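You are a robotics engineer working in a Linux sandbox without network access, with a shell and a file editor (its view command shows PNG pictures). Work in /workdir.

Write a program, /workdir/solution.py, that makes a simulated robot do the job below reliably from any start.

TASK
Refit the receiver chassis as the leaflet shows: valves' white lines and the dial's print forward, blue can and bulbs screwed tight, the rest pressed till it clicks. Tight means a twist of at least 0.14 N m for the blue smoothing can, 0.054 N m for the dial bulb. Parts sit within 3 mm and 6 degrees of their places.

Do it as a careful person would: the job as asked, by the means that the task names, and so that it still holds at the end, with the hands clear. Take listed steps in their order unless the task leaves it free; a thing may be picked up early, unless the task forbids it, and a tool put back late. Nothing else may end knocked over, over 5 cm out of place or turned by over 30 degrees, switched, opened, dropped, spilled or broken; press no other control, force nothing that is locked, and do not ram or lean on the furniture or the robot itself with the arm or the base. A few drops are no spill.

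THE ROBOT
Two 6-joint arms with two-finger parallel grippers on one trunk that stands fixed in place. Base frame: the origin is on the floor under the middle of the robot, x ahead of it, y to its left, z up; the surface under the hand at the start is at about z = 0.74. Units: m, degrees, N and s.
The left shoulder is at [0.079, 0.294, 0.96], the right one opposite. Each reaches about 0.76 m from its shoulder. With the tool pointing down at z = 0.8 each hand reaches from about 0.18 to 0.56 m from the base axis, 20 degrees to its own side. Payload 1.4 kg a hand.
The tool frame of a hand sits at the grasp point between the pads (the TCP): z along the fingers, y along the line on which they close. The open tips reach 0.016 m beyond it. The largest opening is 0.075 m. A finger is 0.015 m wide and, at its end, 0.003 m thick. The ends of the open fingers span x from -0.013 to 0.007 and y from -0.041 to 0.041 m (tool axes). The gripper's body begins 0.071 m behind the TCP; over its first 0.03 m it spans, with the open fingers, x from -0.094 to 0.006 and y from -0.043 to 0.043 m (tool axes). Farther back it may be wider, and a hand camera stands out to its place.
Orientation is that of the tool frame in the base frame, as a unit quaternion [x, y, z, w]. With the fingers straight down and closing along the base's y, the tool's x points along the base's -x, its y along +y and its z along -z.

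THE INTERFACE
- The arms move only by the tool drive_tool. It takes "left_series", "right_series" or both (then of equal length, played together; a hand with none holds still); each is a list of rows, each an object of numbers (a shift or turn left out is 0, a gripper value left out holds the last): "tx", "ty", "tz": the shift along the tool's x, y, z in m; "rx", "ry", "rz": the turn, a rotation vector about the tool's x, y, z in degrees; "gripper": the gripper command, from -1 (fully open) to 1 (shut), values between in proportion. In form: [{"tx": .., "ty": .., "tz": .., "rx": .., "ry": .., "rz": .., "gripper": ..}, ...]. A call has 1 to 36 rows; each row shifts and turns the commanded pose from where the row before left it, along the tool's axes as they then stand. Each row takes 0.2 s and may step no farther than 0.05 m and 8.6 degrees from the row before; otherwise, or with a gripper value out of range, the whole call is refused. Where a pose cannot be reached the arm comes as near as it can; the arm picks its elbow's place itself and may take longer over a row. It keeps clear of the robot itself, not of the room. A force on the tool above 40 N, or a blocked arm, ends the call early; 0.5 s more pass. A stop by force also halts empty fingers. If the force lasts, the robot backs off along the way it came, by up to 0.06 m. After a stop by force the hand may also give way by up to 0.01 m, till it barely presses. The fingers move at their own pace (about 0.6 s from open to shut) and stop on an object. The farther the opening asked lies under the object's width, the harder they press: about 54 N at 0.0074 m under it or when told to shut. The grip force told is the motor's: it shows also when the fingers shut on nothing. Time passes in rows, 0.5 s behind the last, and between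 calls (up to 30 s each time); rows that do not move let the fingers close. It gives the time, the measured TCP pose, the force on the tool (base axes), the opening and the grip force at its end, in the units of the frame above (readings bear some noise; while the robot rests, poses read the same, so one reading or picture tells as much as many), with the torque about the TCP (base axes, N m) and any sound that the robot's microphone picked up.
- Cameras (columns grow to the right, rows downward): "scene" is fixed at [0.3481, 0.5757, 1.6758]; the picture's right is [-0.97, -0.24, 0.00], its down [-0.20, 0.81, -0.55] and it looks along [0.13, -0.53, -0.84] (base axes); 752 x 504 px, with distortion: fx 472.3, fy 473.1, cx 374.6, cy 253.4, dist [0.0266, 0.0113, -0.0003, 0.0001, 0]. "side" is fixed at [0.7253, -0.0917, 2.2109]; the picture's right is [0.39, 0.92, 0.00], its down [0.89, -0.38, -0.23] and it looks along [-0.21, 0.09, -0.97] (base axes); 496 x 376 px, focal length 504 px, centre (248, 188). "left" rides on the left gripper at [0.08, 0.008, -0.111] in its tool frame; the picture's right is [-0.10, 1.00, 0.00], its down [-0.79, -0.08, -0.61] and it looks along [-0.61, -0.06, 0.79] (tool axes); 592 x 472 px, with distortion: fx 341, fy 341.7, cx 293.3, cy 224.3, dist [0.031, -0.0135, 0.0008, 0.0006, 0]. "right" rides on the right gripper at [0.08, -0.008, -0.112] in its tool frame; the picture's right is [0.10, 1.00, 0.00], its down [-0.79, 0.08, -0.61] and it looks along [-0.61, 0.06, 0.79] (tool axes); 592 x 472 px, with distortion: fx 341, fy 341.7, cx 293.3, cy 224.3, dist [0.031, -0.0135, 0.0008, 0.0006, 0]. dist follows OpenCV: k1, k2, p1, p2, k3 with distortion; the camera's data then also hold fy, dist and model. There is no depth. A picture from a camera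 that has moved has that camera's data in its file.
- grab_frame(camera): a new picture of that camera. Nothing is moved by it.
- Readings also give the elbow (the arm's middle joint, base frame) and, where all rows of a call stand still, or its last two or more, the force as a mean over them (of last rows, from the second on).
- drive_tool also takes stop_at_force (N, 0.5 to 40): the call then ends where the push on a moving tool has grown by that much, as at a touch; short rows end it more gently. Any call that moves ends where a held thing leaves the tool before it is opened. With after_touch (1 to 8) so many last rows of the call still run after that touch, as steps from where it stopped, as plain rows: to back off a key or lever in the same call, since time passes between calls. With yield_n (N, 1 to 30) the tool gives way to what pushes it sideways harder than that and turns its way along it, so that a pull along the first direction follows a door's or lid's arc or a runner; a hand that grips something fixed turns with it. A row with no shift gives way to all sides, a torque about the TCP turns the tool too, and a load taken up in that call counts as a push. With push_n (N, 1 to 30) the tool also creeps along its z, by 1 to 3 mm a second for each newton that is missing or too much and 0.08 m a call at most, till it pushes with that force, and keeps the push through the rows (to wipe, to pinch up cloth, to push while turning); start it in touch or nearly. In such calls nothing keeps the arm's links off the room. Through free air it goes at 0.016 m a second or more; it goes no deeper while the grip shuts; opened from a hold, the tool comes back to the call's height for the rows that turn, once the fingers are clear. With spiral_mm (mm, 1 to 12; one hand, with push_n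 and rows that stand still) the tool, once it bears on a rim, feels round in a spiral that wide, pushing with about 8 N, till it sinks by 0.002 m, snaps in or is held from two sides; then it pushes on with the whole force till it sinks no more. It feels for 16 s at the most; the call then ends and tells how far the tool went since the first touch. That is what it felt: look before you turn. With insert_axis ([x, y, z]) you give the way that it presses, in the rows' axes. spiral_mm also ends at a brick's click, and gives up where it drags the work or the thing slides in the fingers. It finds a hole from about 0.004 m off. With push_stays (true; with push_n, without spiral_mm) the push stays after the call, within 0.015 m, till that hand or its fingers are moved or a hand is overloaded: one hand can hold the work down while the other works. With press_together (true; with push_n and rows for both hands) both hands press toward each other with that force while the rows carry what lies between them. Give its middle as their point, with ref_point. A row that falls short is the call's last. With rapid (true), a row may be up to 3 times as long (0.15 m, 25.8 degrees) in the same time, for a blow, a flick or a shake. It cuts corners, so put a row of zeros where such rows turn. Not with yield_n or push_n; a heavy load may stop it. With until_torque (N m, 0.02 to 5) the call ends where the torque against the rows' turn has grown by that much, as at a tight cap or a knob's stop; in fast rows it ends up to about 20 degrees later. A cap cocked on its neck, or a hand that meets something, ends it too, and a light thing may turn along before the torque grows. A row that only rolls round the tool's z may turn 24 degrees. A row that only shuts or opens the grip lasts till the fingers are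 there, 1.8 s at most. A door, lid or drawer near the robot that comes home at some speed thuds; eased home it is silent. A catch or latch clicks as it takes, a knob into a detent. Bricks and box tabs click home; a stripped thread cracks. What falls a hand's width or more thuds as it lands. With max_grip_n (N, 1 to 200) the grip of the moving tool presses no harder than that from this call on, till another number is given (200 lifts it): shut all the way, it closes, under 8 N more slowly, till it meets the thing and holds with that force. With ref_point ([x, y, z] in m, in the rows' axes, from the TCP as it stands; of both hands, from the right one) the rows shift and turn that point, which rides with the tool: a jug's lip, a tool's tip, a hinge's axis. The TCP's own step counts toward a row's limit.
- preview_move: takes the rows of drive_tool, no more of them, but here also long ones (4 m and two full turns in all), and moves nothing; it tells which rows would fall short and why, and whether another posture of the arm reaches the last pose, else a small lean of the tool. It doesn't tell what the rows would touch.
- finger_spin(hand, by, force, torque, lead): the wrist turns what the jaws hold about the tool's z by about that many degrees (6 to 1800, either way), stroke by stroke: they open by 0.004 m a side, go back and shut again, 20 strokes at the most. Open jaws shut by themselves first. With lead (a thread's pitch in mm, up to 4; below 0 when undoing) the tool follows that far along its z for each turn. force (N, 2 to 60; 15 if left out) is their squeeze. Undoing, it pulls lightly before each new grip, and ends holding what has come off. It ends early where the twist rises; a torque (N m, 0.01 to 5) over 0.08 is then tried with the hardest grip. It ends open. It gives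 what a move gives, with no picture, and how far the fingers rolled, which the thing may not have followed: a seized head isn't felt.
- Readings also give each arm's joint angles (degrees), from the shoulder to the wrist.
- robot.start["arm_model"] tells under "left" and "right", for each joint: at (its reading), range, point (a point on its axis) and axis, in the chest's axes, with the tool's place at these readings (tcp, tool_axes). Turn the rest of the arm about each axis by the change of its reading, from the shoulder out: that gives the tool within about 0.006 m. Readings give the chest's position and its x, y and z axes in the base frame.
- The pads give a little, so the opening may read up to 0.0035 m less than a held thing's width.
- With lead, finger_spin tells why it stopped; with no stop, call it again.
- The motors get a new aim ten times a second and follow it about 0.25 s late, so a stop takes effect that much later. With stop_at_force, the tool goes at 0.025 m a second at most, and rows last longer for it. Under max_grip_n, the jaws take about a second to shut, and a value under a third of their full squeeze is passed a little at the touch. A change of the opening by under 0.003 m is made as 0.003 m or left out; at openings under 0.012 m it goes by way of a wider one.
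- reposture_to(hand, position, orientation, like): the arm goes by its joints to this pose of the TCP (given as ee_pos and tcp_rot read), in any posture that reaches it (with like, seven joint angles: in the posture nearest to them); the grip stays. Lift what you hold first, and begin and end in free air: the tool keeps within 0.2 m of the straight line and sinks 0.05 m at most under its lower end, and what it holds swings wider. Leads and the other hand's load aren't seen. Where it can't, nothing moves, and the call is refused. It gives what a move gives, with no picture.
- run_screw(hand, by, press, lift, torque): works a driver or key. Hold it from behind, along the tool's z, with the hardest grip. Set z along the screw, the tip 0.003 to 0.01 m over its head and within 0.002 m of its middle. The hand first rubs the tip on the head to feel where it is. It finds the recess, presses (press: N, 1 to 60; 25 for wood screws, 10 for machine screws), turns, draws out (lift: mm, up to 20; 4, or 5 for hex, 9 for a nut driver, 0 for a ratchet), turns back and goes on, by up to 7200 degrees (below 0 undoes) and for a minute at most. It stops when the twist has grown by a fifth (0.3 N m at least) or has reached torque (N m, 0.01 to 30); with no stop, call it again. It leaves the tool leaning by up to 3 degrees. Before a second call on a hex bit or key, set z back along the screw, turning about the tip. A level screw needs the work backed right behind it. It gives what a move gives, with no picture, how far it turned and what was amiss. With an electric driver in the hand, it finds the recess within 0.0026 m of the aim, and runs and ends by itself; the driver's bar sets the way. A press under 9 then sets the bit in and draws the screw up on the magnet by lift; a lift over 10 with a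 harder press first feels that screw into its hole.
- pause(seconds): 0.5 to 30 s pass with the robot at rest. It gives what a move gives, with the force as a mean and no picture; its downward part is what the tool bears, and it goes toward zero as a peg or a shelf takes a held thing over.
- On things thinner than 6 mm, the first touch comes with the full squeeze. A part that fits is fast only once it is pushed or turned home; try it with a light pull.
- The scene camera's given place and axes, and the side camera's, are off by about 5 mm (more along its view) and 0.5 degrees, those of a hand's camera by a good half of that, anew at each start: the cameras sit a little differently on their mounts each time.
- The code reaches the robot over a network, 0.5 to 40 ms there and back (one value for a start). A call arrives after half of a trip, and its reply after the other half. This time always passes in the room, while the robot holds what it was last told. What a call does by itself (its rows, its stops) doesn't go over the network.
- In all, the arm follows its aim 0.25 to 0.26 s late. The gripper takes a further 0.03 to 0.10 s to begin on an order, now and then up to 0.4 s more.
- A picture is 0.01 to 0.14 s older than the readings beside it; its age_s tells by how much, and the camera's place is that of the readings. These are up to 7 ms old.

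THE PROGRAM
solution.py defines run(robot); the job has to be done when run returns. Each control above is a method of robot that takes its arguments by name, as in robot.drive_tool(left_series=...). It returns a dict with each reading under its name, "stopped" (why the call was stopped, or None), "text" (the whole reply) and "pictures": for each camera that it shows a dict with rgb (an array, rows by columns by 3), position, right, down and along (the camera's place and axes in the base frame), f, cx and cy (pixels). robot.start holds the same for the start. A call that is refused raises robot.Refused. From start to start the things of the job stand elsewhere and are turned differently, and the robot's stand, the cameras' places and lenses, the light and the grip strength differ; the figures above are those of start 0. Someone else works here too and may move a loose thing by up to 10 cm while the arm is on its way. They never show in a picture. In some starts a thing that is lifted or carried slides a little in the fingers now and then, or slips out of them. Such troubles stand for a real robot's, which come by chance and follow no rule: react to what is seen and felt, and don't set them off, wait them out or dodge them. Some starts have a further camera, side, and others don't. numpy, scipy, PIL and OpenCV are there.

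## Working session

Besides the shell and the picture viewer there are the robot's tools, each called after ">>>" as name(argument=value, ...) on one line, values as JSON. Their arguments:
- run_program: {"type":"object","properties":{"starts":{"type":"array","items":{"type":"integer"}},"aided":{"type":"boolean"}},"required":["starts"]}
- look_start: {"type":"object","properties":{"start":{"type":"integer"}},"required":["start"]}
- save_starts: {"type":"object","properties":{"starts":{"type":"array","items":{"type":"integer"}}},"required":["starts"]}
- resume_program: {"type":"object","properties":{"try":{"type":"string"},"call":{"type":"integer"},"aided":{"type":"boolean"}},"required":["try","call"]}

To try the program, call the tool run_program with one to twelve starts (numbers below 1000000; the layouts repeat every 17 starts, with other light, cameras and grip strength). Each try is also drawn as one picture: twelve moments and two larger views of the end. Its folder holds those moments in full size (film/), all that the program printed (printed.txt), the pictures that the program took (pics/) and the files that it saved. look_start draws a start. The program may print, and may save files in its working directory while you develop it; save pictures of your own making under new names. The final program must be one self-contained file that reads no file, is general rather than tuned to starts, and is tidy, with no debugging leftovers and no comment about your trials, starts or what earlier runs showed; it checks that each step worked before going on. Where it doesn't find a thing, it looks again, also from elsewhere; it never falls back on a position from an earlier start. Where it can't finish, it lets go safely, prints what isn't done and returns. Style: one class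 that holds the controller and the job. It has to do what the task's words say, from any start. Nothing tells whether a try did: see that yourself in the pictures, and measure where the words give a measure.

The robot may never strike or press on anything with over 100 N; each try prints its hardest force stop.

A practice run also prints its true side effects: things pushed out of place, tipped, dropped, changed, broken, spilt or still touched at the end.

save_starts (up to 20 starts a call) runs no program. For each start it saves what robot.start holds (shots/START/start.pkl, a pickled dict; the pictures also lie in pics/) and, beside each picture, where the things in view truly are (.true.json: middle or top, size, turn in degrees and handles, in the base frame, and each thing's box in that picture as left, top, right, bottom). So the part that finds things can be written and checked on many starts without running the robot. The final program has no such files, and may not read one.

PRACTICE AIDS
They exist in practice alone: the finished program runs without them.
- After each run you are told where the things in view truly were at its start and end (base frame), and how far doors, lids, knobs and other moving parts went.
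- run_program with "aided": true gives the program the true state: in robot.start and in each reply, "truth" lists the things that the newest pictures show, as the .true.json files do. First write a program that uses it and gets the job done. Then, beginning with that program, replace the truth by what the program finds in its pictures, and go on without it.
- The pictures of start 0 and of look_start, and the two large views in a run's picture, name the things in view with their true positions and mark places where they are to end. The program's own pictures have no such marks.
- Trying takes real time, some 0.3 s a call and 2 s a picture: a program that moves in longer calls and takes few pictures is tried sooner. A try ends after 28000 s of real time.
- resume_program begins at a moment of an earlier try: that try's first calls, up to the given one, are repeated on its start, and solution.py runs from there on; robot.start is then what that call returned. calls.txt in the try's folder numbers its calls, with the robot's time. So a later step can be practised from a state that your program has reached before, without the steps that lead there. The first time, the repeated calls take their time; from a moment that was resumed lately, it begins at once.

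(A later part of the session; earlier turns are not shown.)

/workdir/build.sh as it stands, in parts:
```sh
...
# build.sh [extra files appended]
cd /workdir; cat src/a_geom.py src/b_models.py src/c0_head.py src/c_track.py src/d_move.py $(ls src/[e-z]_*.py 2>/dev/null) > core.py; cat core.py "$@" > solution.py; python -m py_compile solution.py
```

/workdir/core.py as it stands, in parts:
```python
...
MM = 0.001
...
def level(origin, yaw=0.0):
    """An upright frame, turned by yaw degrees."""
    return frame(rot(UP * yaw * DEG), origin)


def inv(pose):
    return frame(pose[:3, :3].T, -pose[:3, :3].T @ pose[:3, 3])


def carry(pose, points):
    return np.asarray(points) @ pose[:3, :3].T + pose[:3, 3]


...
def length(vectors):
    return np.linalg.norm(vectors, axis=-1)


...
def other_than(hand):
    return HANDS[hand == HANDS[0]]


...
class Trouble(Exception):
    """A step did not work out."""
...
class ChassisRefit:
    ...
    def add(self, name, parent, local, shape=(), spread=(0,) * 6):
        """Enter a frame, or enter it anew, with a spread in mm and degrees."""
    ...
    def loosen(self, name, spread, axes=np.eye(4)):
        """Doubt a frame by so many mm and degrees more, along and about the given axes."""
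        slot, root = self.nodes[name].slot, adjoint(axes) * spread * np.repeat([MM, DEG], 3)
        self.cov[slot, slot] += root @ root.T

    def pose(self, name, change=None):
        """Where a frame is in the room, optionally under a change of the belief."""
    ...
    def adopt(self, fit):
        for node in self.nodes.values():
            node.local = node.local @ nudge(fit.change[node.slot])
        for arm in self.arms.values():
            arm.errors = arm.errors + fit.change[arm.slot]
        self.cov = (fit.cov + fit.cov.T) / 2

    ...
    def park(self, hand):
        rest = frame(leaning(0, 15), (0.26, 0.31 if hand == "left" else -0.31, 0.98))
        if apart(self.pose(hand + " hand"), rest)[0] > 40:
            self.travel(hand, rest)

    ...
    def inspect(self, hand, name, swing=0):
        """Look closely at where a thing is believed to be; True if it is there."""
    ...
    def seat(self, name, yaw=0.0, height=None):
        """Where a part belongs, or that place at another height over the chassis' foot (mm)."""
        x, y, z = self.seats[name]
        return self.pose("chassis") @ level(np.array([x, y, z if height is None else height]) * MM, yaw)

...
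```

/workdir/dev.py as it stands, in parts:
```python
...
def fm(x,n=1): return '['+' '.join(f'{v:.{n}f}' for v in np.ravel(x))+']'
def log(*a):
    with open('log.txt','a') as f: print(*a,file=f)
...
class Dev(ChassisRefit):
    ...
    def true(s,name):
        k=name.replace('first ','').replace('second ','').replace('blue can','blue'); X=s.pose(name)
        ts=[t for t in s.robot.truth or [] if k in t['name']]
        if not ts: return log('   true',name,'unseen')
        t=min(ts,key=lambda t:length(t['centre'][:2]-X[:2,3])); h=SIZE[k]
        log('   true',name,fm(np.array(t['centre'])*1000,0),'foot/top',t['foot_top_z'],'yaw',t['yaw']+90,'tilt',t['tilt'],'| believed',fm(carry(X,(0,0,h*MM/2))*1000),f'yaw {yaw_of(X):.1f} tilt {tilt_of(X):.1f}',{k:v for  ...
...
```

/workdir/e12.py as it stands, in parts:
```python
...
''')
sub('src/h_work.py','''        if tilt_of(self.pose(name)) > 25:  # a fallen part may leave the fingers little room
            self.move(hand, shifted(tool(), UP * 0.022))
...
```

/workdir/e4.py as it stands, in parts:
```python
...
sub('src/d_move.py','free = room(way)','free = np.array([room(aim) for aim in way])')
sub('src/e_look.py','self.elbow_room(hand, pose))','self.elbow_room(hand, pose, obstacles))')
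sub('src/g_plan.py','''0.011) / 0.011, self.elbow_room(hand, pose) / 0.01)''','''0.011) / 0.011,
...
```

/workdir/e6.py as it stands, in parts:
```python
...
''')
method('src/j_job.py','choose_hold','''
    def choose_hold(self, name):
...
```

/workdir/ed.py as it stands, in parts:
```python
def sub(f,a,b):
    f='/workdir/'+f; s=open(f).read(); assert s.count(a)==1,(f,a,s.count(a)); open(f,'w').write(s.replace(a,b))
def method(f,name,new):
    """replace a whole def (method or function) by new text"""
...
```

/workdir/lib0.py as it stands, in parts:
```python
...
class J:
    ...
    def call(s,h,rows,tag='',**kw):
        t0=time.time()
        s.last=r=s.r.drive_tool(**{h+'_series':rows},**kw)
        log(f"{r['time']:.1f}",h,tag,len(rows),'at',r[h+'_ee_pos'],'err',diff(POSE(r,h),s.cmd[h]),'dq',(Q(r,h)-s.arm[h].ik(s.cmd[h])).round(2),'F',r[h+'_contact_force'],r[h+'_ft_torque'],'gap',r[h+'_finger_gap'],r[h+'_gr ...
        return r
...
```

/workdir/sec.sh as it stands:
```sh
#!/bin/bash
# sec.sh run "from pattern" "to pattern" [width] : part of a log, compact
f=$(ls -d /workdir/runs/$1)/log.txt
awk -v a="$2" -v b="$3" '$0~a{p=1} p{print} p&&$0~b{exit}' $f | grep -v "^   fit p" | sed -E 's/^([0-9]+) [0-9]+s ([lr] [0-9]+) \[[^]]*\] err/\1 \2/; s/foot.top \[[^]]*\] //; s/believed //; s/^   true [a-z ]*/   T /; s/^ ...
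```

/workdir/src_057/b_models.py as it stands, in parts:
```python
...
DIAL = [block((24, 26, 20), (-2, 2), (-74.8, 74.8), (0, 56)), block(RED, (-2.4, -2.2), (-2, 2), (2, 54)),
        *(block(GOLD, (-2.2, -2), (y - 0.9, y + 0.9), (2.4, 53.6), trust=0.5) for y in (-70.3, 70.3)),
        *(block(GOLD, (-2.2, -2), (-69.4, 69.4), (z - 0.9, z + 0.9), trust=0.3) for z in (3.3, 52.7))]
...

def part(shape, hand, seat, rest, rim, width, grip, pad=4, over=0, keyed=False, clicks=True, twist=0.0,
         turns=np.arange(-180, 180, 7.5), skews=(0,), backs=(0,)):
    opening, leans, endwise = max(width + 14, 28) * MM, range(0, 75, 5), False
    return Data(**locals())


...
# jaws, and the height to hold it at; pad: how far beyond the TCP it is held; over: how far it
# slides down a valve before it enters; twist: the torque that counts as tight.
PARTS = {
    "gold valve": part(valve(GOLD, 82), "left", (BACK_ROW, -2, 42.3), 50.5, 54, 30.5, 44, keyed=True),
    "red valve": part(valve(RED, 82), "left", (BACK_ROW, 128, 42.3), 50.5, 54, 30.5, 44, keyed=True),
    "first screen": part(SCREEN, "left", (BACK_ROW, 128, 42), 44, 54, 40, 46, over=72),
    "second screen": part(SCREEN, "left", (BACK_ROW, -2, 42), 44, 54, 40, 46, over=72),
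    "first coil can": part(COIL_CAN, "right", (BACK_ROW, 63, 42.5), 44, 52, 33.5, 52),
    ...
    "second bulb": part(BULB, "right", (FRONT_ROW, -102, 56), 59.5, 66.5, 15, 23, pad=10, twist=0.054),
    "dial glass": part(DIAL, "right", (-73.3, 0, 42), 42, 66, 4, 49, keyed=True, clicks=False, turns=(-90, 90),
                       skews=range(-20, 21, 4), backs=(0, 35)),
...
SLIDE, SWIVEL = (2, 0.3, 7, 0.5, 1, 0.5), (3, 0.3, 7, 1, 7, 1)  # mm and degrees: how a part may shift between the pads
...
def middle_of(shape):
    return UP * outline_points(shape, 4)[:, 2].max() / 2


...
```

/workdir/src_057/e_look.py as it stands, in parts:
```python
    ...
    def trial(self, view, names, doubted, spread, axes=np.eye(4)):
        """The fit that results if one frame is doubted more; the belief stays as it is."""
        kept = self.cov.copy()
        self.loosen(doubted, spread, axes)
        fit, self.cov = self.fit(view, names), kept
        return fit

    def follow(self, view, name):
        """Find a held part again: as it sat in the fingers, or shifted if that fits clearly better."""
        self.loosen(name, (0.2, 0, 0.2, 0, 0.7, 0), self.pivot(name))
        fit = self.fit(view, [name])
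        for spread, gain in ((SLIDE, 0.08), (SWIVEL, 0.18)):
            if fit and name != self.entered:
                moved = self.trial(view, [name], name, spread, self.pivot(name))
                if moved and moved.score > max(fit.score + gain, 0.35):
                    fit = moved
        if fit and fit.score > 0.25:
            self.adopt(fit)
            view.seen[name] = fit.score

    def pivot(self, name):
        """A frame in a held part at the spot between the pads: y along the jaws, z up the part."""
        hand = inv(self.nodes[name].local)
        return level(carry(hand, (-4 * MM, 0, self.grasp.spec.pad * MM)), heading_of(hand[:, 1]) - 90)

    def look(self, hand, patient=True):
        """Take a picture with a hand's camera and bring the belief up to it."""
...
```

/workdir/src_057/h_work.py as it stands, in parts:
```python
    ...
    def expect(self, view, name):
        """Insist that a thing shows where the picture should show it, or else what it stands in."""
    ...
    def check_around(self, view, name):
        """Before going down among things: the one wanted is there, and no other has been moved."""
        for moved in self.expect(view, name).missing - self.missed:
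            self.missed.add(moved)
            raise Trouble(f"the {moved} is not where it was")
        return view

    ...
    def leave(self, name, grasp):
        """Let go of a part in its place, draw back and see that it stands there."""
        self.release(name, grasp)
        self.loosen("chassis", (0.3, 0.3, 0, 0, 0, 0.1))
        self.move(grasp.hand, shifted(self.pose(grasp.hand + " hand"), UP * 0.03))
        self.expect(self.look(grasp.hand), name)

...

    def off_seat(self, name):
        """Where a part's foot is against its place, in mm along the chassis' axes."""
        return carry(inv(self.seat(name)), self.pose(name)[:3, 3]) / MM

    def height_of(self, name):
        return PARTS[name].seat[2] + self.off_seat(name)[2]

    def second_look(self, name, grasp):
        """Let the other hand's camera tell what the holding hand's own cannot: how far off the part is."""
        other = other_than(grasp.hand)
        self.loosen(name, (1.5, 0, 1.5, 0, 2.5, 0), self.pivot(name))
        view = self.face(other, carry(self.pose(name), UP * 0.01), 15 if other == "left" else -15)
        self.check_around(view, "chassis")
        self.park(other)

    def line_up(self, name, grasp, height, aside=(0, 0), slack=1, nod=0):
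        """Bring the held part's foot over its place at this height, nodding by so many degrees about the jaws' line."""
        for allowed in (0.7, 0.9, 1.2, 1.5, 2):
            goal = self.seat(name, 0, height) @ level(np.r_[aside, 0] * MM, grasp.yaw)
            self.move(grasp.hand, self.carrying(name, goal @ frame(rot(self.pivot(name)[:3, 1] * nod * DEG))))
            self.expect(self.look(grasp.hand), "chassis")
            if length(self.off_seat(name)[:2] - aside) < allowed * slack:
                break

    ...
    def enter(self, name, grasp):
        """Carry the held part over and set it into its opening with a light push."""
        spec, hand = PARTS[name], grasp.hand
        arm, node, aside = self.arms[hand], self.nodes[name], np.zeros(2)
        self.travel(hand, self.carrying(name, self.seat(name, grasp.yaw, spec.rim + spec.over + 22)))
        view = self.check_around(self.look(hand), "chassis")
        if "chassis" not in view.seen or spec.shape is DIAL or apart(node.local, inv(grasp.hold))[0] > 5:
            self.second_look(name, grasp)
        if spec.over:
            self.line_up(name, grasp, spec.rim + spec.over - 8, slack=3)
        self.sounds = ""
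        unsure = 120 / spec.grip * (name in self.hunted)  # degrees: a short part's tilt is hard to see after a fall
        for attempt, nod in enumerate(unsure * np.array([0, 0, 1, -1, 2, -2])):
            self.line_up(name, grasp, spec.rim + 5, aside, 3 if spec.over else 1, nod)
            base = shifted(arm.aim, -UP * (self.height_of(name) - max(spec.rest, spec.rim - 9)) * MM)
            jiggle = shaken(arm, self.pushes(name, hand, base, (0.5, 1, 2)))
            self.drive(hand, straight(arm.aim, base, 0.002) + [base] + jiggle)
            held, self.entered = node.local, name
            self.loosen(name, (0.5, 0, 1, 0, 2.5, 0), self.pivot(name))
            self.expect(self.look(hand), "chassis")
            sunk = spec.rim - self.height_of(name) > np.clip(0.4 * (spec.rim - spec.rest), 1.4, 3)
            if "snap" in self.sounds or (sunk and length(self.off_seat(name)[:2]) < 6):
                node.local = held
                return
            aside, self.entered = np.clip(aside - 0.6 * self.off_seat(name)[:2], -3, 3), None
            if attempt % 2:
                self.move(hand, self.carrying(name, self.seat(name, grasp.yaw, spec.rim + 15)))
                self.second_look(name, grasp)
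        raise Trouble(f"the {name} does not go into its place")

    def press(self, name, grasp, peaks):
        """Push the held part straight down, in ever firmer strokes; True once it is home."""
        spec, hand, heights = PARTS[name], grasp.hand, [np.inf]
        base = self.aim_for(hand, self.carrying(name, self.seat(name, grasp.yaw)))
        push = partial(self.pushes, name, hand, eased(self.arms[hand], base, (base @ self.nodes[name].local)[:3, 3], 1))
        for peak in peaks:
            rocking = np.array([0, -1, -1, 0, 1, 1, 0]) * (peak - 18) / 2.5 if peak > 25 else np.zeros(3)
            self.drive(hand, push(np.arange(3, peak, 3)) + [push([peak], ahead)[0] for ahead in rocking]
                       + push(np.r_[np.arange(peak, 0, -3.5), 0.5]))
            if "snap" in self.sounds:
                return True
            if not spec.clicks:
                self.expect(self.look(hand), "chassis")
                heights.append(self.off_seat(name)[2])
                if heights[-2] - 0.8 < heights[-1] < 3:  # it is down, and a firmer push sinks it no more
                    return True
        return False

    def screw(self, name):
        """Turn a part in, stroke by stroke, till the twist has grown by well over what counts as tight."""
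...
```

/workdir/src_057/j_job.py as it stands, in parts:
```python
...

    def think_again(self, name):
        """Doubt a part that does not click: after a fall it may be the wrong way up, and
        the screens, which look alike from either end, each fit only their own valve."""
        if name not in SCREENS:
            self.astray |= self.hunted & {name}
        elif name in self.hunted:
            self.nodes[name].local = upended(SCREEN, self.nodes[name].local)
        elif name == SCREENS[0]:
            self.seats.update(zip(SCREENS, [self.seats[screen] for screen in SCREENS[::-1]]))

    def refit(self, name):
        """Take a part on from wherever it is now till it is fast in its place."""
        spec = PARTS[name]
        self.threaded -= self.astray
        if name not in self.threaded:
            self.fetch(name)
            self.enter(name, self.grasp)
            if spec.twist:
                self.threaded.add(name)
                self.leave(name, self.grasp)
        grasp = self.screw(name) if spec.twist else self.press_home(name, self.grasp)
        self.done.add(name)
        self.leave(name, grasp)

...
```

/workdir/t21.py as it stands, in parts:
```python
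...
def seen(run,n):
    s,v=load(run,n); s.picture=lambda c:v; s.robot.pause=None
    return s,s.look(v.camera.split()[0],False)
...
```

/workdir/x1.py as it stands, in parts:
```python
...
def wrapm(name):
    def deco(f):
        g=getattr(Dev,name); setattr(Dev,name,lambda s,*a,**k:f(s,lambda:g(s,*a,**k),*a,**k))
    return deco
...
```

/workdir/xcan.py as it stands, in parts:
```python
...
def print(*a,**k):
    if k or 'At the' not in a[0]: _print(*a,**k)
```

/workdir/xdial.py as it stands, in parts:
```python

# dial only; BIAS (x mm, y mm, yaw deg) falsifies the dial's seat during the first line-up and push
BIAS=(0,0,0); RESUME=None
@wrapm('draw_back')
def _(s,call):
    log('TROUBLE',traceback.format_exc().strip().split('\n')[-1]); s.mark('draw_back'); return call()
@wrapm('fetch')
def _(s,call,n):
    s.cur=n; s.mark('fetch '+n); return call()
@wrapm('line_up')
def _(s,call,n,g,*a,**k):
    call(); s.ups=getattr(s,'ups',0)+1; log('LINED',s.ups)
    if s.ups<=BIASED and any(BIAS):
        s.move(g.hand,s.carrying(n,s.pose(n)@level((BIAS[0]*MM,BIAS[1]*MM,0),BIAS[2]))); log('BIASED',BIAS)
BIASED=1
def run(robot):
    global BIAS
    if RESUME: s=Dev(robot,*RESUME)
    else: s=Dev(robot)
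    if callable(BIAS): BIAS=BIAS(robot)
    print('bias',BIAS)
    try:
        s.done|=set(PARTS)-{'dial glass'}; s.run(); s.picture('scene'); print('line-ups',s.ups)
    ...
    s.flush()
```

```bash
cd /workdir; md5sum solution.py final_057.py; ./sec.sh 059_start227 "=== enter dial" "XXX" 150; echo; ./sec.sh 059_start230 "=== enter dial" "XXX" 150
```

```text
267b2e3b9984f53e468b48f95a215228  solution.py
6f2d4ba7ae2ccc3cce5b3bb4f42079ff  final_057.py
=== enter dial glass (call 29)
30 r 28 z881.6 [-.3 -.3 -5.2 -.4 .4 .1] F [8 5 0] [-.01 .02 -.02] gap 3.3 56.0  
 p31r off [-.2 -2.8] h 84.5 tilt .8 ch .80 held .74
 T [482 -9 851] yaw -3 tilt 0 | [478.3 -11.7 852.5] yaw -3 tilt .8 
32 l 15 z1028.8 [-.7 .0 -.2 .2 .1 -.1] F [-0 0 -1] [.00 -.04 -.01] gap 75.0 .0  
 p33l off [-.3 -3.9] h 82.8 tilt .0 ch .71 held .70
 T [481 -9 851] yaw -3 tilt 0 | [478.1 -12.3 850.8] yaw -3 tilt .0 
34 l 15 z980.5 [-.4 -.7 -.6 .1 .1 0] F [-2 0 -3] [.01 -.09 .03] gap 75.0 .1  
35 r 8 z868.5 [-1.1 -.5 -6.3 -.2 .6 -.1] F [4 2 0] [-.02 .00 -.03] gap 3.3 56.2  
 p36r off [-.4 .9] h 69.9 tilt .3 ch .79 held .78
 T [482 -5 839] yaw -3 tilt 0 | [478.3 -7.8 837.9] yaw -4 tilt .3 
37 r 7 z870.1 [-.9 -.3 -4.8 -.2 .2 -.2] F [2 1 -2] [.00 .03 -.01] gap 3.3 55.4  
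 p38r off [.7 -.1] h 71.7 tilt .3 ch .79 held .77
 T [483 -6 840] yaw -4 tilt 1 | [479.1 -8.8 839.7] yaw -4 tilt .3 
LINED 1
39 r 7 z869.2 [-.7 .6 -5.8 -.1 .3 .1] F [6 4 -1] [-.07 .01 .02] gap 3.3 55.9  
BIASED (0, 4, 0)
40 r 17 z861.2 [2.0 4.0 8.5 1.4 -.7 -.1] F [2 1 2] [.21 .02 .00] gap 3.3 56.0  
 p41r off [-.2 8.4] h 64.0 tilt 1.4 ch .78 held .78
 T [483 2 833] yaw -4 tilt 1 | [478.8 -1.0 832.0] yaw -4 tilt 1.4 
42 r 8 z871.0 [-.8 .4 -1.8 -.1 .1 -.1] F [-4 -3 -2] [.04 -.03 .00] gap 3.3 56.4  
 p43r off [-.3 -2.0] h 73.7 tilt .2 ch .79 held .78
 T [482 -8 842] yaw -4 tilt 0 | [478.0 -10.8 841.7] yaw -4 tilt .2 
44 r 7 z863.7 [-1.9 -1.1 -7.3 -.5 .5 -.2] F [3 2 -1] [.03 -.02 -.01] gap 3.3 56.2  
 p45r off [-1.2 -4.7] h 66.2 tilt .5 ch .79 held .79
 T [481 -10 834] yaw -4 tilt 1 | [477.0 -13.1 834.2] yaw -4 tilt .5 
46 r 7 z870.5 [-1.5 .1 -3.0 0 .6 -.1] F [-2 -2 -1] [.00 -.05 .02] gap 3.3 56.2  
 p47r off [-1.4 -1.0] h 73.4 tilt .4 ch .79 held .80
 T [481 -7 842] yaw -3 tilt 0 | [477.1 -9.8 841.4] yaw -3 tilt .4 
48 r 7 z867.2 [-.6 -.1 -4.6 -.3 .3 0] F [1 1 -1] [-.01 .02 -.03] gap 3.3 55.8  
 p49r off [1.4 -3.5] h 69.9 tilt .2 ch .78 held .77
 T [483 -9 838] yaw -4 tilt 1 | [479.5 -12.3 837.9] yaw -4 tilt .2 
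LINED 2
50 r 17 z859.8 [.8 -.6 9.3 -.1 -1.1 -.1] F [-2 -1 4] [-.29 .04 -.03] gap 3.3 56.3  
 p51r off [.0 -5.3] h 64.3 tilt .8 ch .79 held .78
 T [482 -11 832] yaw -3 tilt 2 | [477.8 -13.7 832.3] yaw -4 tilt .8 
52 r 9 z872.9 [-1.0 .1 -7.3 -.4 .6 -.1] F [3 1 0] [.01 .00 .05] gap 3.3 56.1  
53 l 15 z1021.1 [0 -.4 -.1 -.1 -.1 0] F [-1 1 0] [-.04 .03 -.01] gap 75.0 .1  
 p54l off [-2.0 -2.5] h 75.5 tilt 1.1 ch .71 held .69
 T [479 -7 844] yaw -4 tilt 1 | [476.5 -10.5 843.5] yaw -4 tilt 1.1 
55 l 15 z981.2 [-.1 -.7 -.2 -.1 .2 0] F [-1 -0 -1] [-.01 -.05 .02] gap 75.0 .0  
56 r 7 z867.7 [-1.4 -.9 -6.5 -.3 .7 -.2] F [-4 -2 -2] [.03 .04 .00] gap 3.3 55.8  
 p57r off [-.8 1.1] h 69.6 tilt .3 ch .79 held .79
 T [482 -4 838] yaw -3 tilt 0 | [477.9 -7.6 837.6] yaw -4 tilt .3 
58 r 7 z872.0 [-.2 1.0 -2.9 0 .2 -.1] F [1 1 -0] [-.03 .00 .00] gap 3.3 55.9  
 p59r off [1.3 2.0] h 74.0 tilt .5 ch .79 held .79
 T [483 -4 843] yaw -4 tilt 1 | [479.6 -6.9 842.0] yaw -4 tilt .5 
60 r 7 z867.7 [-.6 -1.5 -5.2 -.3 .3 -.2] F [-7 -5 -1] [-.05 -.04 -.02] gap 3.3 55.5  
 p61r off [.3 -.4] h 70.2 tilt .1 ch .79 held .80
 T [482 -6 839] yaw -3 tilt 0 | [478.7 -9.1 838.2] yaw -4 tilt .1 
LINED 3
62 r 17 z848.2 [1.0 .9 -3.1 -.1 -.3 -.3] F [2 2 -1] [.02 -.01 -.04] gap 3.3 56.5  
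 p63r off [-.5 -1.2] h 51.1 tilt .6 ch .78 held .77
 T [482 -6 820] yaw -4 tilt 1 | [477.9 -9.7 819.1] yaw -4 tilt .6 
=== press dial glass (call 63)
64 r 12 z839.1 [.4 -.3 -2.3 -.1 .2 -.4] F [8 5 -0] [.02 -.01 .02] gap 3.3 55.6  
 p65r off [-.1 .4] h 41.4 tilt .2 ch .78 held .76
 T [482 -5 810] yaw -4 tilt 0 | [478.4 -8.3 809.4] yaw -4 tilt .2 
66 r 16 z840.6 [-.7 .5 -.8 -.1 -.1 -.2] F [6 5 -1] [-.05 .03 .01] gap 3.3 56.3  
 p67r off [.2 .3] h 43.7 tilt .2 ch .78 held .75
 T [482 -5 811] yaw -4 tilt 0 | [478.4 -8.5 811.7] yaw -4 tilt .2 
68 r 1 z838.0 [-.7 -.8 -3.2 -.1 0 -.3] F [2 1 -1] [.02 .00 .00] gap 28.4 .2  
69 r 9 z872.2 [-.7 .6 .4 .2 -.1 .0] F [-4 -2 1] [-.01 .03 .02] gap 28.4 .1  
 p70r dial glass .82 in hand [2.8 -1.8 38.1]
LEFT dial glass 
SEAT dial glass [0 .0 .0 0 0 .1]
 T [482 -5 810] yaw -4 tilt 0 | [478.3 -8.8 810.0] yaw -4 tilt .0 
71 r 21 z981.3 [-1.1 .9 -1.6 .3 .1 -.1] F [0 0 -1] [.04 -.01 .00] gap 28.4 .1  

=== enter dial glass (call 29)
30 r 31 z877.3 [-1.6 -2.2 -4.0 -.6 .8 -.1] F [-1 -1 -1] [-.01 .02 -.01] gap 3.2 52.9  
 p31r off [-3.0 .2] h 87.7 tilt 1.1 ch .68 held .64
 T [497 -2 856] yaw 1 tilt 1 | [506.8 1.9 855.7] yaw 1 tilt 1.1 
32 l 16 z1061.0 [.6 -.2 .1 .1 0 0] F [0 0 -1] [.02 -.05 -.03] gap 75.1 .1  
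 p33l off [-2.9 -.5] h 88.0 tilt 1.0 ch .75 held .70
 T [497 -2 856] yaw 1 tilt 1 | [507.0 1.7 855.9] yaw 1 tilt 1.0 
34 l 16 z978.1 [.9 .0 -.1 -.1 .2 .1] F [0 -1 1] [.00 .00 .04] gap 75.1 .1  
35 r 8 z859.4 [-2.2 -1.8 -4.8 -.5 .5 0] F [0 -1 -1] [.01 .01 .02] gap 3.2 53.0  
 p36r off [0 .2] h 70.4 tilt .7 ch .70 held .74
 T [499 -2 838] yaw 1 tilt 1 | [509.3 2.0 838.4] yaw 1 tilt .7 
LINED 1
37 r 7 z860.7 [-1.1 -1.7 -3.1 -.5 .3 -.2] F [1 0 0] [-.02 -.02 -.03] gap 3.2 52.7  
BIASED (0, 4, 0)
38 r 18 z851.7 [2.6 6.8 12.4 2.5 -.4 .2] F [-0 0 2] [.21 .02 -.02] gap 3.2 52.9  
 p39r off [-.1 9.7] h 63.5 tilt 2.4 ch .69 held .65
 T [499 7 831] yaw 1 tilt 2 | [509.3 10.7 831.5] yaw 1 tilt 2.4 
40 r 9 z857.7 [-1.7 -1.9 -5.2 -.4 .6 .0] F [-1 0 -2] [.00 .04 .00] gap 3.2 53.5  
 p41r off [-.9 -3.4] h 68.5 tilt .3 ch .70 held .72
 T [499 -5 836] yaw 1 tilt 0 | [508.8 -1.2 836.5] yaw 1 tilt .3 
42 r 7 z857.7 [-2.4 -2.3 -6.8 -.6 .7 -.3] F [1 0 -0] [-.02 .03 -.02] gap 3.2 52.5  
 p43r off [-1.0 -3.7] h 68.6 tilt .2 ch .70 held .75
 T [499 -5 836] yaw 1 tilt 0 | [508.7 -1.5 836.6] yaw .7 tilt .2 
44 r 7 z860.2 [-1.6 -1.8 -5.5 -.5 .8 -.2] F [-1 0 -1] [.04 .02 -.02] gap 3.2 52.8  
 p45r off [.2 -2.8] h 70.9 tilt .2 ch .71 held .76
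 T [500 -4 839] yaw 1 tilt 0 | [509.8 -.6 838.9] yaw .9 tilt .2 
LINED 2
46 r 17 z840.5 [1.8 3.8 -1.6 .8 -.5 0] F [2 1 -0] [.03 -.04 -.05] gap 3.2 53.0  
 p47r off [-.5 -1.0] h 52.3 tilt .5 ch .70 held .74
 T [499 -2 819] yaw 1 tilt 0 | [509.1 .9 820.3] yaw 1 tilt .5 
=== press dial glass (call 47)
48 r 12 z831.6 [-2.0 1.3 -1.8 .0 .3 .0] F [8 3 0] [-.10 .03 .00] gap 3.2 53.0  
 p49r off [-.1 -.7] h 42.3 tilt .1 ch .70 held .77
 T [499 -2 810] yaw 1 tilt 0 | [509.3 1.4 810.3] yaw .8 tilt .1 
50 r 16 z831.6 [-.8 -1.4 -1.8 .1 .5 -.4] F [8 5 0] [-.23 .06 -.04] gap 3.2 53.1  
 p51r off [-.6 -.9] h 42.4 tilt .3 ch .70 held .75
 T [499 -2 810] yaw 1 tilt 0 | [509.0 1.1 810.4] yaw .7 tilt .3 
52 r 1 z832.2 [-1.1 -.1 -1.2 -.2 .3 -.2] F [-0 0 1] [.00 .00 .08] gap 28.4 .0  
53 r 9 z869.4 [.7 .1 2.4 .2 -.1 -.1] F [-0 0 -0] [.00 .04 .00] gap 28.4 .1  
 p54r dial glass .77 in hand [18.2 3.2 35.4]
LEFT dial glass 
SEAT dial glass [-.1 0 .1 .0 -.2 .0]
 T [499 -2 810] yaw 1 tilt 0 | [509.2 2.1 810.1] yaw 1 tilt .2 
55 r 22 z978.0 [-.7 .7 -.3 .0 .0 -.2] F [0 0 1] [.00 -.04 -.02] gap 28.4 .1  
```

```bash
cd /workdir; cat > e60.py <<'EOF'
from ed import *
sub('src/b_models.py','pad=4, over=0, keyed=False, clicks=True, twist=0.0,','pad=4, over=0, span=0, keyed=False, twist=0.0,')
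sub('src/b_models.py','keyed=True, clicks=False, turns=(-90, 90),','span=70, keyed=True, turns=(-90, 90),')
sub('src/b_models.py','''# slides down a valve before it enters; twist: the torque that counts as tight.''',
'''# slides down a valve before it enters; span: how far from its middle the two ends enter, where
# they enter apart; twist: the torque that counts as tight.''')
method('src/e_look.py','follow','''
    def follow(self, view, name):
        """Find a held part again: as it sat in the fingers, or shifted if that fits clearly better."""
        self.loosen(name, (0.2, 0, 0.2, 0, 0.7, 0), self.pivot(name))
        fit = self.fit(view, [name])
        edge_on = view.camera.startswith(self.grasp.hand)
        for spread, gain in ((SLIDE, 0.08), (SWIVEL, 0.18)):
            if fit and not (edge_on if PARTS[name].span else name == self.entered):
                moved = self.trial(view, [name], name, spread, self.pivot(name))
                if moved and moved.score > max(fit.score + gain, 0.35):
                    fit = moved
        if fit and fit.score > 0.25:
            self.adopt(fit)
            view.seen[name] = fit.score
''')
method('src/h_work.py','off_seat','''
    def off_seat(self, name):
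        """Where a part's foot is against its place, in mm along the chassis' axes; of two ends, the worse one."""
        ends = np.outer((-1, 1), (0, PARTS[name].span * MM, 0))
        x, y, z = (carry(inv(self.seat(name)) @ self.pose(name), ends) - ends).T / MM
        return np.array([max(x, key=abs), y.mean(), z.max()])
''')
sub('src/h_work.py','''        self.check_around(view, "chassis")
        self.park(other)
''','''        self.check_around(view, "chassis")
        if not PARTS[name].span:
            self.park(other)

    def watch(self, name, grasp):
        """Look at the held part over the chassis. Its own hand sees the dial glass edge on, so the other looks too."""
        self.expect(self.look(grasp.hand), "chassis")
        if PARTS[name].span:
            self.loosen(name, (0.5, 0, 0.7, 0, 1.5, 0), self.pivot(name))
            self.expect(self.look(other_than(grasp.hand)), "chassis")
''')
sub('src/h_work.py','''            self.expect(self.look(grasp.hand), "chassis")
            if length(self.off_seat(name)[:2] - aside)''','''            self.watch(name, grasp)
            if length(self.off_seat(name)[:2] - aside)''')
sub('src/h_work.py','or spec.shape is DIAL or apart','or spec.span or apart')
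sub('src/h_work.py','''            self.expect(self.look(hand), "chassis")
            sunk =''','''            self.watch(name, grasp)
            sunk =''')
sub('src/h_work.py','''                node.local = held
                return
            aside, self.entered = np.clip(aside - 0.6 * self.off_seat(name)[:2], -3, 3), None
''','''                if not spec.span:
                    node.local = held
                return
            aside = np.clip(aside - 0.6 * self.off_seat(name)[:2], -leeway, leeway)
            self.entered = None
''')
sub('src/h_work.py','''        self.sounds = ""
        unsure''','''        self.sounds, leeway = "", 1 if spec.span else 3
        unsure''')
sub('src/h_work.py','''            if not spec.clicks:
                self.expect(self.look(hand), "chassis")
''','''            if spec.span:  # the clips make no click
                self.watch(name, grasp)
''')
sub('src/j_job.py','''    def think_again(self, name):''','''    def seat_dial(self, name, grasp):
        """Press the dial glass down, let go, and see from its face that both its ends are down in their clips."""
        if not self.press(name, grasp, (14, 20, 25, 29)):
            self.entered = None  # it is to be lifted out again
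            raise Trouble(f"the {name} does not go down in its clips")
        self.leave(name, grasp)
        view = self.look(other_than(grasp.hand))
        fit = self.trial(view, [name], name, (0.5, 5, 7, 5, 1, 0.5), level(middle_of(DIAL)))
        if fit and fit.score > max(view.seen.get(name, 0) + 0.08, 0.35):
            self.adopt(fit)
            view.seen[name] = fit.score
        self.expect(view, name)
        if np.abs(self.off_seat(name)).max() > 2.5:
            raise Trouble(f"the {name} does not sit in its clips")
        self.done.add(name)

    def think_again(self, name):''')
sub('src/j_job.py','''        grasp = self.screw(name) if spec.twist else''','''        if spec.span:
            return self.seat_dial(name, self.grasp)
        grasp = self.screw(name) if spec.twist else''')
EOF
python e60.py; grep -n "clicks\|is DIAL" src/*.py; cat >> xdial.py <<'EOF'

FORCE=0   # 1: the first entering is taken as good; 2: the first pressing too
_off=Dev.off_seat
def _cheat(s,n):
    import inspect
    f=inspect.currentframe().f_back; names=[]
    while f: names.append(f.f_code.co_name); f=f.f_back
    o=_off(s,n)
    if 'watch' in names or 'look' in names or 'line_up' in names: return o
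    if FORCE>=1 and 'enter' in names and s.entered and getattr(s,'ups',0)==1: return np.array([0,0,12.])
    if FORCE>=2 and 'press' in names and getattr(s,'ups',0)==1: return np.zeros(3)
    return o
Dev.off_seat=_cheat
@wrapm('seat_dial')
def _(s,call,n,g):
    try: return call()
    finally: log('SEATED?',n in s.done,fm(_off(s,n))); s.true(n)
EOF
cat > xb.py <<'EOF'
def BIAS(robot):
    global FORCE
    k=int(open('/workdir/arg.txt').read()); open('/workdir/arg.txt','w').write(str(k+1))
    FORCE,b=[(2,(0,4.5,0)),(1,(0,4.5,0)),(2,(0,-4.5,0)),(0,(2,0,1.8))][k%4]; print('force',FORCE); return b
EOF
echo 0 > arg.txt; ./build.sh dev.py x1.py xdial.py xb.py
```

```text
src/j_job.py:7:            find = self.seek_in_stand if PARTS[name].shape is DIAL else self.hunt
src/j_job.py:12:            if grasp.ease > (-0.3 if PARTS[name].shape is DIAL else 0.1):
src/j_job.py:29:        """Press a part till it clicks, if need be with a new grip that lets it straighten itself."""
```

>>> run_program(starts=[227,230,1,2], aided=true)

```text
start 227: the program ran to its end; ended at 188 s after 92 calls; force stops 0; side effects: none; picture: runs/060_start227/film.png
truly, at the start (base frame, m): receiver chassis middle [0.546, -0.01, 0.784], turned -94.0 degrees; black dial glass middle [0.509, -0.412, 0.774], turned -157.0 degrees; red valve middle [0.497, 0.224, 0.787], turned -68.0 degrees; gold valve middle [0.433, 0.227, 0.787], turned -128.0 degrees; grey valve middle [0.501, 0.29, 0.783], turned -83.0 degrees; glass valve middle [0.564, 0.287, 0.792], turned -108.0 degrees; black valve middle [0.561, 0.221, 0.789], turned -53.0 degrees; cream tuning drum middle [0.437, 0.293, 0.758], turned -93.0 degrees; copper coil can middle [0.601, -0.238, 0.779], turned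 -95.0 degrees; silver valve screen middle [0.474, 0.403, 0.771], turned -58.0 degrees; copper coil can middle [0.595, -0.304, 0.779], turned -95.0 degrees; silver valve screen middle [0.555, 0.36, 0.771], turned -81.0 degrees; blue smoothing can middle [0.531, -0.299, 0.781], turned -95.0 degrees; green voltage plug middle [0.537, -0.233, 0.758], turned -95.0 degrees; dial bulb middle [0.473, -0.228, 0.761], turned -95.0 degrees; dial bulb middle [0.468, -0.294, 0.761], turned -95.0 degrees
truly, at the end (base frame, m): receiver chassis middle [0.546, -0.01, 0.784], turned -94.0 degrees; black dial glass middle [0.482, -0.006, 0.81], turned -94.0 degrees; red valve middle [0.497, 0.224, 0.787], turned -68.0 degrees; gold valve middle [0.433, 0.227, 0.787], turned -128.0 degrees; grey valve middle [0.501, 0.29, 0.783], turned -83.0 degrees; glass valve middle [0.564, 0.287, 0.792], turned -108.0 degrees; black valve middle [0.561, 0.221, 0.789], turned -53.0 degrees; cream tuning drum middle [0.437, 0.293, 0.758], turned -93.0 degrees; copper coil can middle [0.601, -0.238, 0.779], turned -95.0 degrees; silver valve screen middle [0.474, 0.403, 0.771], turned -58.0 degrees; copper coil can middle [0.595, -0.304, 0.779], turned -95.0 degrees; silver valve screen middle [0.555, 0.36, 0.771], turned -81.0 degrees; blue smoothing can middle [0.531, -0.299, 0.781], turned -95.0 degrees; green voltage plug middle [0.537, -0.233, 0.758], turned -95.0 degrees; dial bulb middle [0.473, -0.228, 0.761], turned -95.0 degrees; dial bulb middle [0.468, -0.294, 0.761], turned -95.0 degrees
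force 2
bias (0, 4.5, 0)
At the dial glass: the dial glass does not sit in its clips.
The chassis is refitted.
line-ups 2

start 230: the program ran to its end; ended at 348 s after 126 calls; force stops 0; side effects: none; picture: runs/060_start230/film.png
truly, at the start (base frame, m): receiver chassis middle [0.563, 0.0, 0.784], turned -89.0 degrees; black dial glass middle [0.569, -0.406, 0.774], turned -162.0 degrees; red valve middle [0.484, 0.235, 0.787], turned -70.0 degrees; gold valve middle [0.42, 0.241, 0.787], turned -130.0 degrees; grey valve middle [0.49, 0.3, 0.783], turned -85.0 degrees; glass valve middle [0.554, 0.294, 0.792], turned -110.0 degrees; black valve middle [0.547, 0.229, 0.789], turned -55.0 degrees; cream tuning drum middle [0.426, 0.306, 0.758], turned -95.0 degrees; copper coil can middle [0.616, -0.221, 0.779], turned -87.0 degrees; silver valve screen middle [0.429, 0.38, 0.771], turned -69.0 degrees; copper coil can middle [0.62, -0.287, 0.779], turned -87.0 degrees; silver valve screen middle [0.689, 0.247, 0.771], turned -87.0 degrees; blue smoothing can middle [0.556, -0.29, 0.781], turned -87.0 degrees; green voltage plug middle [0.552, -0.224, 0.758], turned -87.0 degrees; dial bulb middle [0.489, -0.227, 0.761], turned -87.0 degrees; dial bulb middle [0.492, -0.293, 0.761], turned -87.0 degrees
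truly, at the end (base frame, m): receiver chassis middle [0.563, 0.0, 0.784], turned -89.0 degrees; black dial glass middle [0.5, -0.004, 0.822], turned -89.0 degrees; red valve middle [0.484, 0.235, 0.787], turned -70.0 degrees; gold valve middle [0.42, 0.241, 0.787], turned -130.0 degrees; grey valve middle [0.49, 0.3, 0.783], turned -85.0 degrees; glass valve middle [0.554, 0.294, 0.792], turned -110.0 degrees; black valve middle [0.547, 0.229, 0.789], turned -55.0 degrees; cream tuning drum middle [0.426, 0.306, 0.758], turned -95.0 degrees; copper coil can middle [0.616, -0.221, 0.779], turned -87.0 degrees; silver valve screen middle [0.429, 0.38, 0.771], turned -69.0 degrees; copper coil can middle [0.62, -0.287, 0.779], turned -87.0 degrees; silver valve screen middle [0.689, 0.247, 0.771], turned -87.0 degrees; blue smoothing can middle [0.556, -0.29, 0.781], turned -87.0 degrees; green voltage plug middle [0.552, -0.224, 0.758], turned -87.0 degrees; dial bulb middle [0.489, -0.227, 0.761], turned -87.0 degrees; dial bulb middle [0.492, -0.293, 0.761], turned -87.0 degrees
force 2
bias (0, -4.5, 0)
At the dial glass: the dial glass does not sit in its clips.
At the dial glass: the dial glass is not where it was.
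At the dial glass: the dial glass is not where it was.
At the dial glass: the dial glass is not where it was.
At the dial glass: the dial glass is not where it was.
Not done: dial glass.
line-ups 1

start 1: the program ran to its end; ended at 217 s after 110 calls; force stops 0; side effects: none; picture: runs/060_start1/film.png
truly, at the start (base frame, m): receiver chassis middle [0.557, -0.007, 0.784], turned -89.0 degrees; black dial glass middle [0.464, -0.386, 0.774], turned 177.0 degrees; red valve middle [0.506, 0.225, 0.787], turned -75.0 degrees; gold valve middle [0.443, 0.236, 0.787], turned -135.0 degrees; grey valve middle [0.517, 0.29, 0.783], turned -90.0 degrees; glass valve middle [0.58, 0.279, 0.792], turned -115.0 degrees; black valve middle [0.569, 0.214, 0.789], turned -60.0 degrees; cream tuning drum middle [0.454, 0.301, 0.758], turned -100.0 degrees; copper coil can middle [0.619, -0.232, 0.779], turned -94.0 degrees; silver valve screen middle [0.448, 0.388, 0.771], turned -89.0 degrees; copper coil can middle [0.615, -0.298, 0.779], turned -94.0 degrees; silver valve screen middle [0.665, 0.339, 0.771], turned -96.0 degrees; blue smoothing can middle [0.551, -0.294, 0.781], turned -94.0 degrees; green voltage plug middle [0.555, -0.228, 0.758], turned -94.0 degrees; dial bulb middle [0.492, -0.224, 0.761], turned -94.0 degrees; dial bulb middle [0.487, -0.29, 0.761], turned -94.0 degrees
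truly, at the end (base frame, m): receiver chassis middle [0.557, -0.007, 0.784], turned -89.0 degrees; black dial glass middle [0.493, -0.008, 0.81], turned -89.0 degrees; red valve middle [0.506, 0.225, 0.787], turned -75.0 degrees; gold valve middle [0.443, 0.236, 0.787], turned -135.0 degrees; grey valve middle [0.517, 0.29, 0.783], turned -90.0 degrees; glass valve middle [0.58, 0.279, 0.792], turned -115.0 degrees; black valve middle [0.569, 0.214, 0.789], turned -60.0 degrees; cream tuning drum middle [0.454, 0.301, 0.758], turned -100.0 degrees; copper coil can middle [0.619, -0.232, 0.779], turned -94.0 degrees; silver valve screen middle [0.448, 0.388, 0.771], turned -89.0 degrees; copper coil can middle [0.615, -0.298, 0.779], turned -94.0 degrees; silver valve screen middle [0.665, 0.339, 0.771], turned -96.0 degrees; blue smoothing can middle [0.551, -0.294, 0.781], turned -94.0 degrees; green voltage plug middle [0.555, -0.228, 0.758], turned -94.0 degrees; dial bulb middle [0.492, -0.224, 0.761], turned -94.0 degrees; dial bulb middle [0.487, -0.29, 0.761], turned -94.0 degrees
force 1
bias (0, 4.5, 0)
At the dial glass: the dial glass does not go down in its clips.
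The chassis is refitted.
line-ups 3

start 2: the program ran to its end; ended at 202 s after 92 calls; force stops 0; side effects: none; picture: runs/060_start2/film.png
truly, at the start (base frame, m): receiver chassis middle [0.528, -0.003, 0.784], turned -87.0 degrees; black dial glass middle [0.461, -0.401, 0.774], turned -154.0 degrees; red valve middle [0.543, 0.222, 0.787], turned -64.0 degrees; gold valve middle [0.479, 0.221, 0.787], turned -124.0 degrees; grey valve middle [0.541, 0.288, 0.783], turned -79.0 degrees; glass valve middle [0.605, 0.289, 0.792], turned -104.0 degrees; black valve middle [0.607, 0.223, 0.789], turned -49.0 degrees; cream tuning drum middle [0.477, 0.287, 0.758], turned -89.0 degrees; copper coil can middle [0.562, -0.226, 0.779], turned -91.0 degrees; silver valve screen middle [0.453, 0.362, 0.771], turned -93.0 degrees; copper coil can middle [0.561, -0.292, 0.779], turned -91.0 degrees; silver valve screen middle [0.703, 0.371, 0.771], turned -78.0 degrees; blue smoothing can middle [0.497, -0.291, 0.781], turned -91.0 degrees; green voltage plug middle [0.498, -0.225, 0.758], turned -91.0 degrees; dial bulb middle [0.434, -0.223, 0.761], turned -91.0 degrees; dial bulb middle [0.433, -0.289, 0.761], turned -91.0 degrees
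truly, at the end (base frame, m): receiver chassis middle [0.528, -0.003, 0.784], turned -87.0 degrees; black dial glass middle [0.463, -0.007, 0.81], turned -87.0 degrees; red valve middle [0.543, 0.222, 0.787], turned -64.0 degrees; gold valve middle [0.479, 0.221, 0.787], turned -124.0 degrees; grey valve middle [0.541, 0.288, 0.783], turned -79.0 degrees; glass valve middle [0.605, 0.289, 0.792], turned -104.0 degrees; black valve middle [0.607, 0.223, 0.789], turned -49.0 degrees; cream tuning drum middle [0.477, 0.287, 0.758], turned -89.0 degrees; copper coil can middle [0.562, -0.226, 0.779], turned -91.0 degrees; silver valve screen middle [0.453, 0.362, 0.771], turned -93.0 degrees; copper coil can middle [0.561, -0.292, 0.779], turned -91.0 degrees; silver valve screen middle [0.703, 0.371, 0.771], turned -78.0 degrees; blue smoothing can middle [0.497, -0.291, 0.781], turned -91.0 degrees; green voltage plug middle [0.498, -0.225, 0.758], turned -91.0 degrees; dial bulb middle [0.434, -0.223, 0.761], turned -91.0 degrees; dial bulb middle [0.433, -0.289, 0.761], turned -91.0 degrees
force 1
bias (0, 4.5, 0)
At the dial glass: the dial glass does not go down in its clips.
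The chassis is refitted.
line-ups 2
```

```bash
cd /workdir; ./sec.sh 060_start230 "=== enter dial" "XXX" 150 | head -90
```

```text
=== enter dial glass (call 29)
30 r 31 z877.4 [-.9 -3.0 -3.2 -.4 .4 -.2] F [7 3 0] [-.05 .05 -.02] gap 2.9 52.9  
 p31r off [-1.7 -2.7] h 87.7 tilt .4 ch .68 held .00
 T [498 -7 839] yaw 1 tilt 1 | [507.9 -.4 855.4] yaw .9 tilt .4 
32 l 16 z1060.8 [-.3 .1 .6 .1 .1 -.1] F [1 -0 -0] [.02 -.05 -.02] gap 75.1 .1  
 p33l off [-2.4 -4.6] h 71.6 tilt .3 ch .73 held .72
 T [498 -7 839] yaw 1 tilt 1 | [508.1 -2.4 839.3] yaw .4 tilt .3 
34 r 7 z876.6 [-1.3 -1.3 -3.8 -.5 .2 -.2] F [7 4 1] [-.03 .06 .02] gap 2.9 52.9  
 p35r off [1.3 -.2] h 70.1 tilt .2 ch .71 held .83
 T [500 -2 838] yaw 1 tilt 0 | [510.6 2.0 837.9] yaw .9 tilt .2 
 p36l off [1.2 -.8] h 69.5 tilt .2 ch .74 held .73
 T [500 -2 837] yaw 1 tilt 0 | [510.5 1.5 837.3] yaw .9 tilt .2 
37 r 7 z876.7 [-2.7 -2.3 -5.1 -.7 .5 .0] F [-1 -1 -1] [.03 .00 -.01] gap 2.9 53.3  
 p38r off [-3.0 1.3] h 71.0 tilt 1.1 ch .69 held .73
 T [497 -1 839] yaw 1 tilt 1 | [507.3 3.0 837.7] yaw 1 tilt 1.1 
 p39l off [-2.8 .5] h 71.0 tilt .3 ch .75 held .71
 T [497 -1 839] yaw 1 tilt 1 | [507.4 2.6 838.7] yaw 1 tilt .3 
40 r 7 z875.4 [-1.5 -2.6 -5.7 -.7 .5 -.1] F [2 0 -1] [-.02 .01 -.01] gap 2.9 53.2  
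 p41r off [.3 -.9] h 68.8 tilt .1 ch .70 held .85
 T [500 -2 837] yaw 1 tilt 0 | [509.9 1.3 836.8] yaw .9 tilt .1 
 p42l off [.3 -.9] h 69.4 tilt .3 ch .75 held .72
 T [500 -2 837] yaw 1 tilt 0 | [509.9 1.4 837.1] yaw .9 tilt .3 
LINED 1
43 r 7 z875.3 [-1.8 -2.1 -5.0 -.7 .6 0] F [-2 -1 -2] [.01 -.02 .00] gap 2.9 53.0  
BIASED (0, -4.5, 0)
44 r 17 z870.1 [2.0 1.2 11.8 .7 -1.1 -.4] F [-0 0 2] [-.21 .01 -.03] gap 2.9 53.5  
 p45r off [.9 -6.2] h 66.6 tilt 1.5 ch .71 held .84
 T [500 -6 833] yaw 1 tilt 1 | [510.0 -3.2 832.8] yaw .6 tilt 1.5 
 p46l off [.9 -5.7] h 66.5 tilt 1.4 ch .75 held .70
 T [500 -6 833] yaw 1 tilt 1 | [510.0 -2.8 832.9] yaw .6 tilt 1.4 
=== press dial glass (call 46)
47 r 12 z858.3 [-.7 .2 8.8 .3 -.5 0] F [-0 0 -0] [-.01 -.04 -.02] gap 2.9 53.3  
 p48r off [.8 1.7] h 53.4 tilt .9 ch .69 held .00
 T [500 -5 822] yaw 1 tilt 9 | [510.1 3.6 820.6] yaw 1 tilt .9 
 p49l off [1.0 -7.6] h 64.6 tilt 8.4 ch .73 held .59
 T [500 -5 822] yaw 1 tilt 9 | [510.3 -1.3 822.0] yaw 1 tilt 8.4 
50 r 16 z858.0 [-.4 .2 8.5 .5 -.3 -.2] F [-3 -1 1] [-.09 -.01 .02] gap 2.9 53.4  
 p51r off [1.2 -7.6] h 65.5 tilt 9.0 ch .70 held .73
 T [500 -4 822] yaw 1 tilt 9 | [510.4 -1.0 822.2] yaw .9 tilt 9.0 
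 p52l off [1.2 -7.8] h 66.3 tilt 9.5 ch .75 held .65
 T [500 -4 822] yaw 1 tilt 9 | [510.4 -.9 822.3] yaw .9 tilt 9.5 
53 r 1 z851.3 [-.6 .0 1.8 .1 0 0] F [-1 -1 0] [.00 .02 -.02] gap 28.1 .0  
54 r 10 z882.7 [-1.9 -.1 -3.0 -.1 .2 .2] F [-2 -2 -0] [.00 .01 .03] gap 28.1 .0  
 p55r dial glass .64 in hand [29.5 2.5 43.2]
LEFT dial glass 
SEAT dial glass [-2.9 0 .9 -.1 -1.3 -2.0]
 T [500 -4 822] yaw 1 tilt 9 | [508.5 2.3 810.8] yaw -1 tilt 1.3 
 p56l dial glass .21 in hand [-68.0 -1.2 286.2]
SEATED? False [-2.5 -7.3 27.7]
 T [500 -4 822] yaw 1 tilt 9 | [508.5 -.1 824.2] yaw -.3 tilt 10.8 
TROUBLE <run_path>.Trouble: the dial glass does not sit in its clips
=== draw_back (call 56)
59 r 9 z903.7 [0 -.1 .4 -.3 .1 -.1] F [-1 -0 -0] [-.02 .03 -.03] gap 28.1 .0  
60 l 16 z978.0 [-.2 -.1 .1 .0 .1 .2] F [-0 0 -0] [-.01 .02 .00] gap 75.1 .1  
61 r 22 z977.9 [-.4 -.1 -.2 0 .0 0] F [-0 0 -0] [.03 -.01 .01] gap 28.1 .0  
=== fetch dial glass (call 63)
PLAN dial glass fitting right lean 45 turn 90 yaw 0 skew 0 sweep 0 ease .94
64 r 21 z890.8 [-.7 1.5 .9 .0 .0 .1] F [6 1 0] [-.02 .05 .01] gap 28.1 .1  
 p65r dial glass .16 in hand [22.6 .1 41.5]
TROUBLE <run_path>.Trouble: the dial glass is not where it was
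=== draw_back (call 65)
68 r 8 z904.6 [-.5 -.3 .1 .1 .0 .2] F [-1 -1 -0] [.03 .01 .01] gap 28.1 .0  
69 r 22 z979.0 [-.3 -.2 .2 -.2 -.1 0] F [1 -0 -1] [-.01 .03 -.04] gap 28.1 .0  
72 r 19 z911.4 [.2 -.3 2.1 .1 -.1 .1] F [-0 -0 0] [.00 .01 .03] gap 74.8 .1  
 p73r dial glass .49 in hand [-.5 39.8 77.0]
74 r 19 z976.1 [.0 -.1 -.1 -.2 .1 -.1] F [2 -0 0] [-.03 .01 .00] gap 74.8 .0  
75 l 19 z909.3 [.4 .1 -.1 .1 -.1 0] F [-1 0 -1] [.02 -.02 -.03] gap 75.1 .0  
 p76l dial glass .56 in hand [-.6 -38.4 74.4]
=== fetch dial glass (call 76)
77 l 19 z978.1 [.9 -.2 -.6 .1 -.3 .0] F [1 -0 0] [-.03 -.01 .03] gap 75.1 .0  
SEEK dial stand scene camera False [0 0] .0
SEEK dial stand side camera False [0 0] .0
80 r 15 z907.7 [-.2 .4 -.8 0 .3 .2] F [-1 -0 -0] [.00 -.02 .02] gap 74.8 .1  
 p81r dial glass .04 in hand [-44.5 5.6 147.3]
 p82r dial glass .06 in hand [-44.5 5.5 147.3]
TROUBLE <run_path>.Trouble: the dial glass is not where it was
=== draw_back (call 82)
85 r 15 z980.7 [0 -.6 .5 -.1 -.2 -.1] F [1 0 1] [.02 .01 -.02] gap 74.8 .1  
SEEK dial stand scene camera False [0 0] .0
SEEK dial stand side camera False [0 0] .0
88 r 19 z908.5 [-.9 .9 -.4 .0 .0 .1] F [4 2 1] [.00 .01 .05] gap 74.8 .1  
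 p89r dial glass .00 in hand [141.3 -349.3 61.5]
90 r 19 z909.6 [-.2 .7 .7 0 .1 .0] F [-5 0 -1] [.05 -.04 .04] gap 74.8 .0  
 p91r dial glass .05 in hand [-42.1 6.9 148.4]
92 r 15 z979.8 [.2 -.1 0 -.1 -.1 .1] F [-1 -0 -1] [.00 .01 .02] gap 74.8 .0  
93 l 19 z908.5 [.2 .1 -1.0 .1 .0 0] F [0 1 0] [.02 .00 .03] gap 75.1 .1  
 p94l dial glass .10 in hand [-223.1 -351.3 231.0]
=== fetch dial glass (call 94)
95 l 19 z979.9 [.7 .3 .4 .1 .1 .1] F [2 -1 1] [.03 -.02 -.01] gap 75.1 .0  
SEEK dial stand scene camera False [0 0] .0
```

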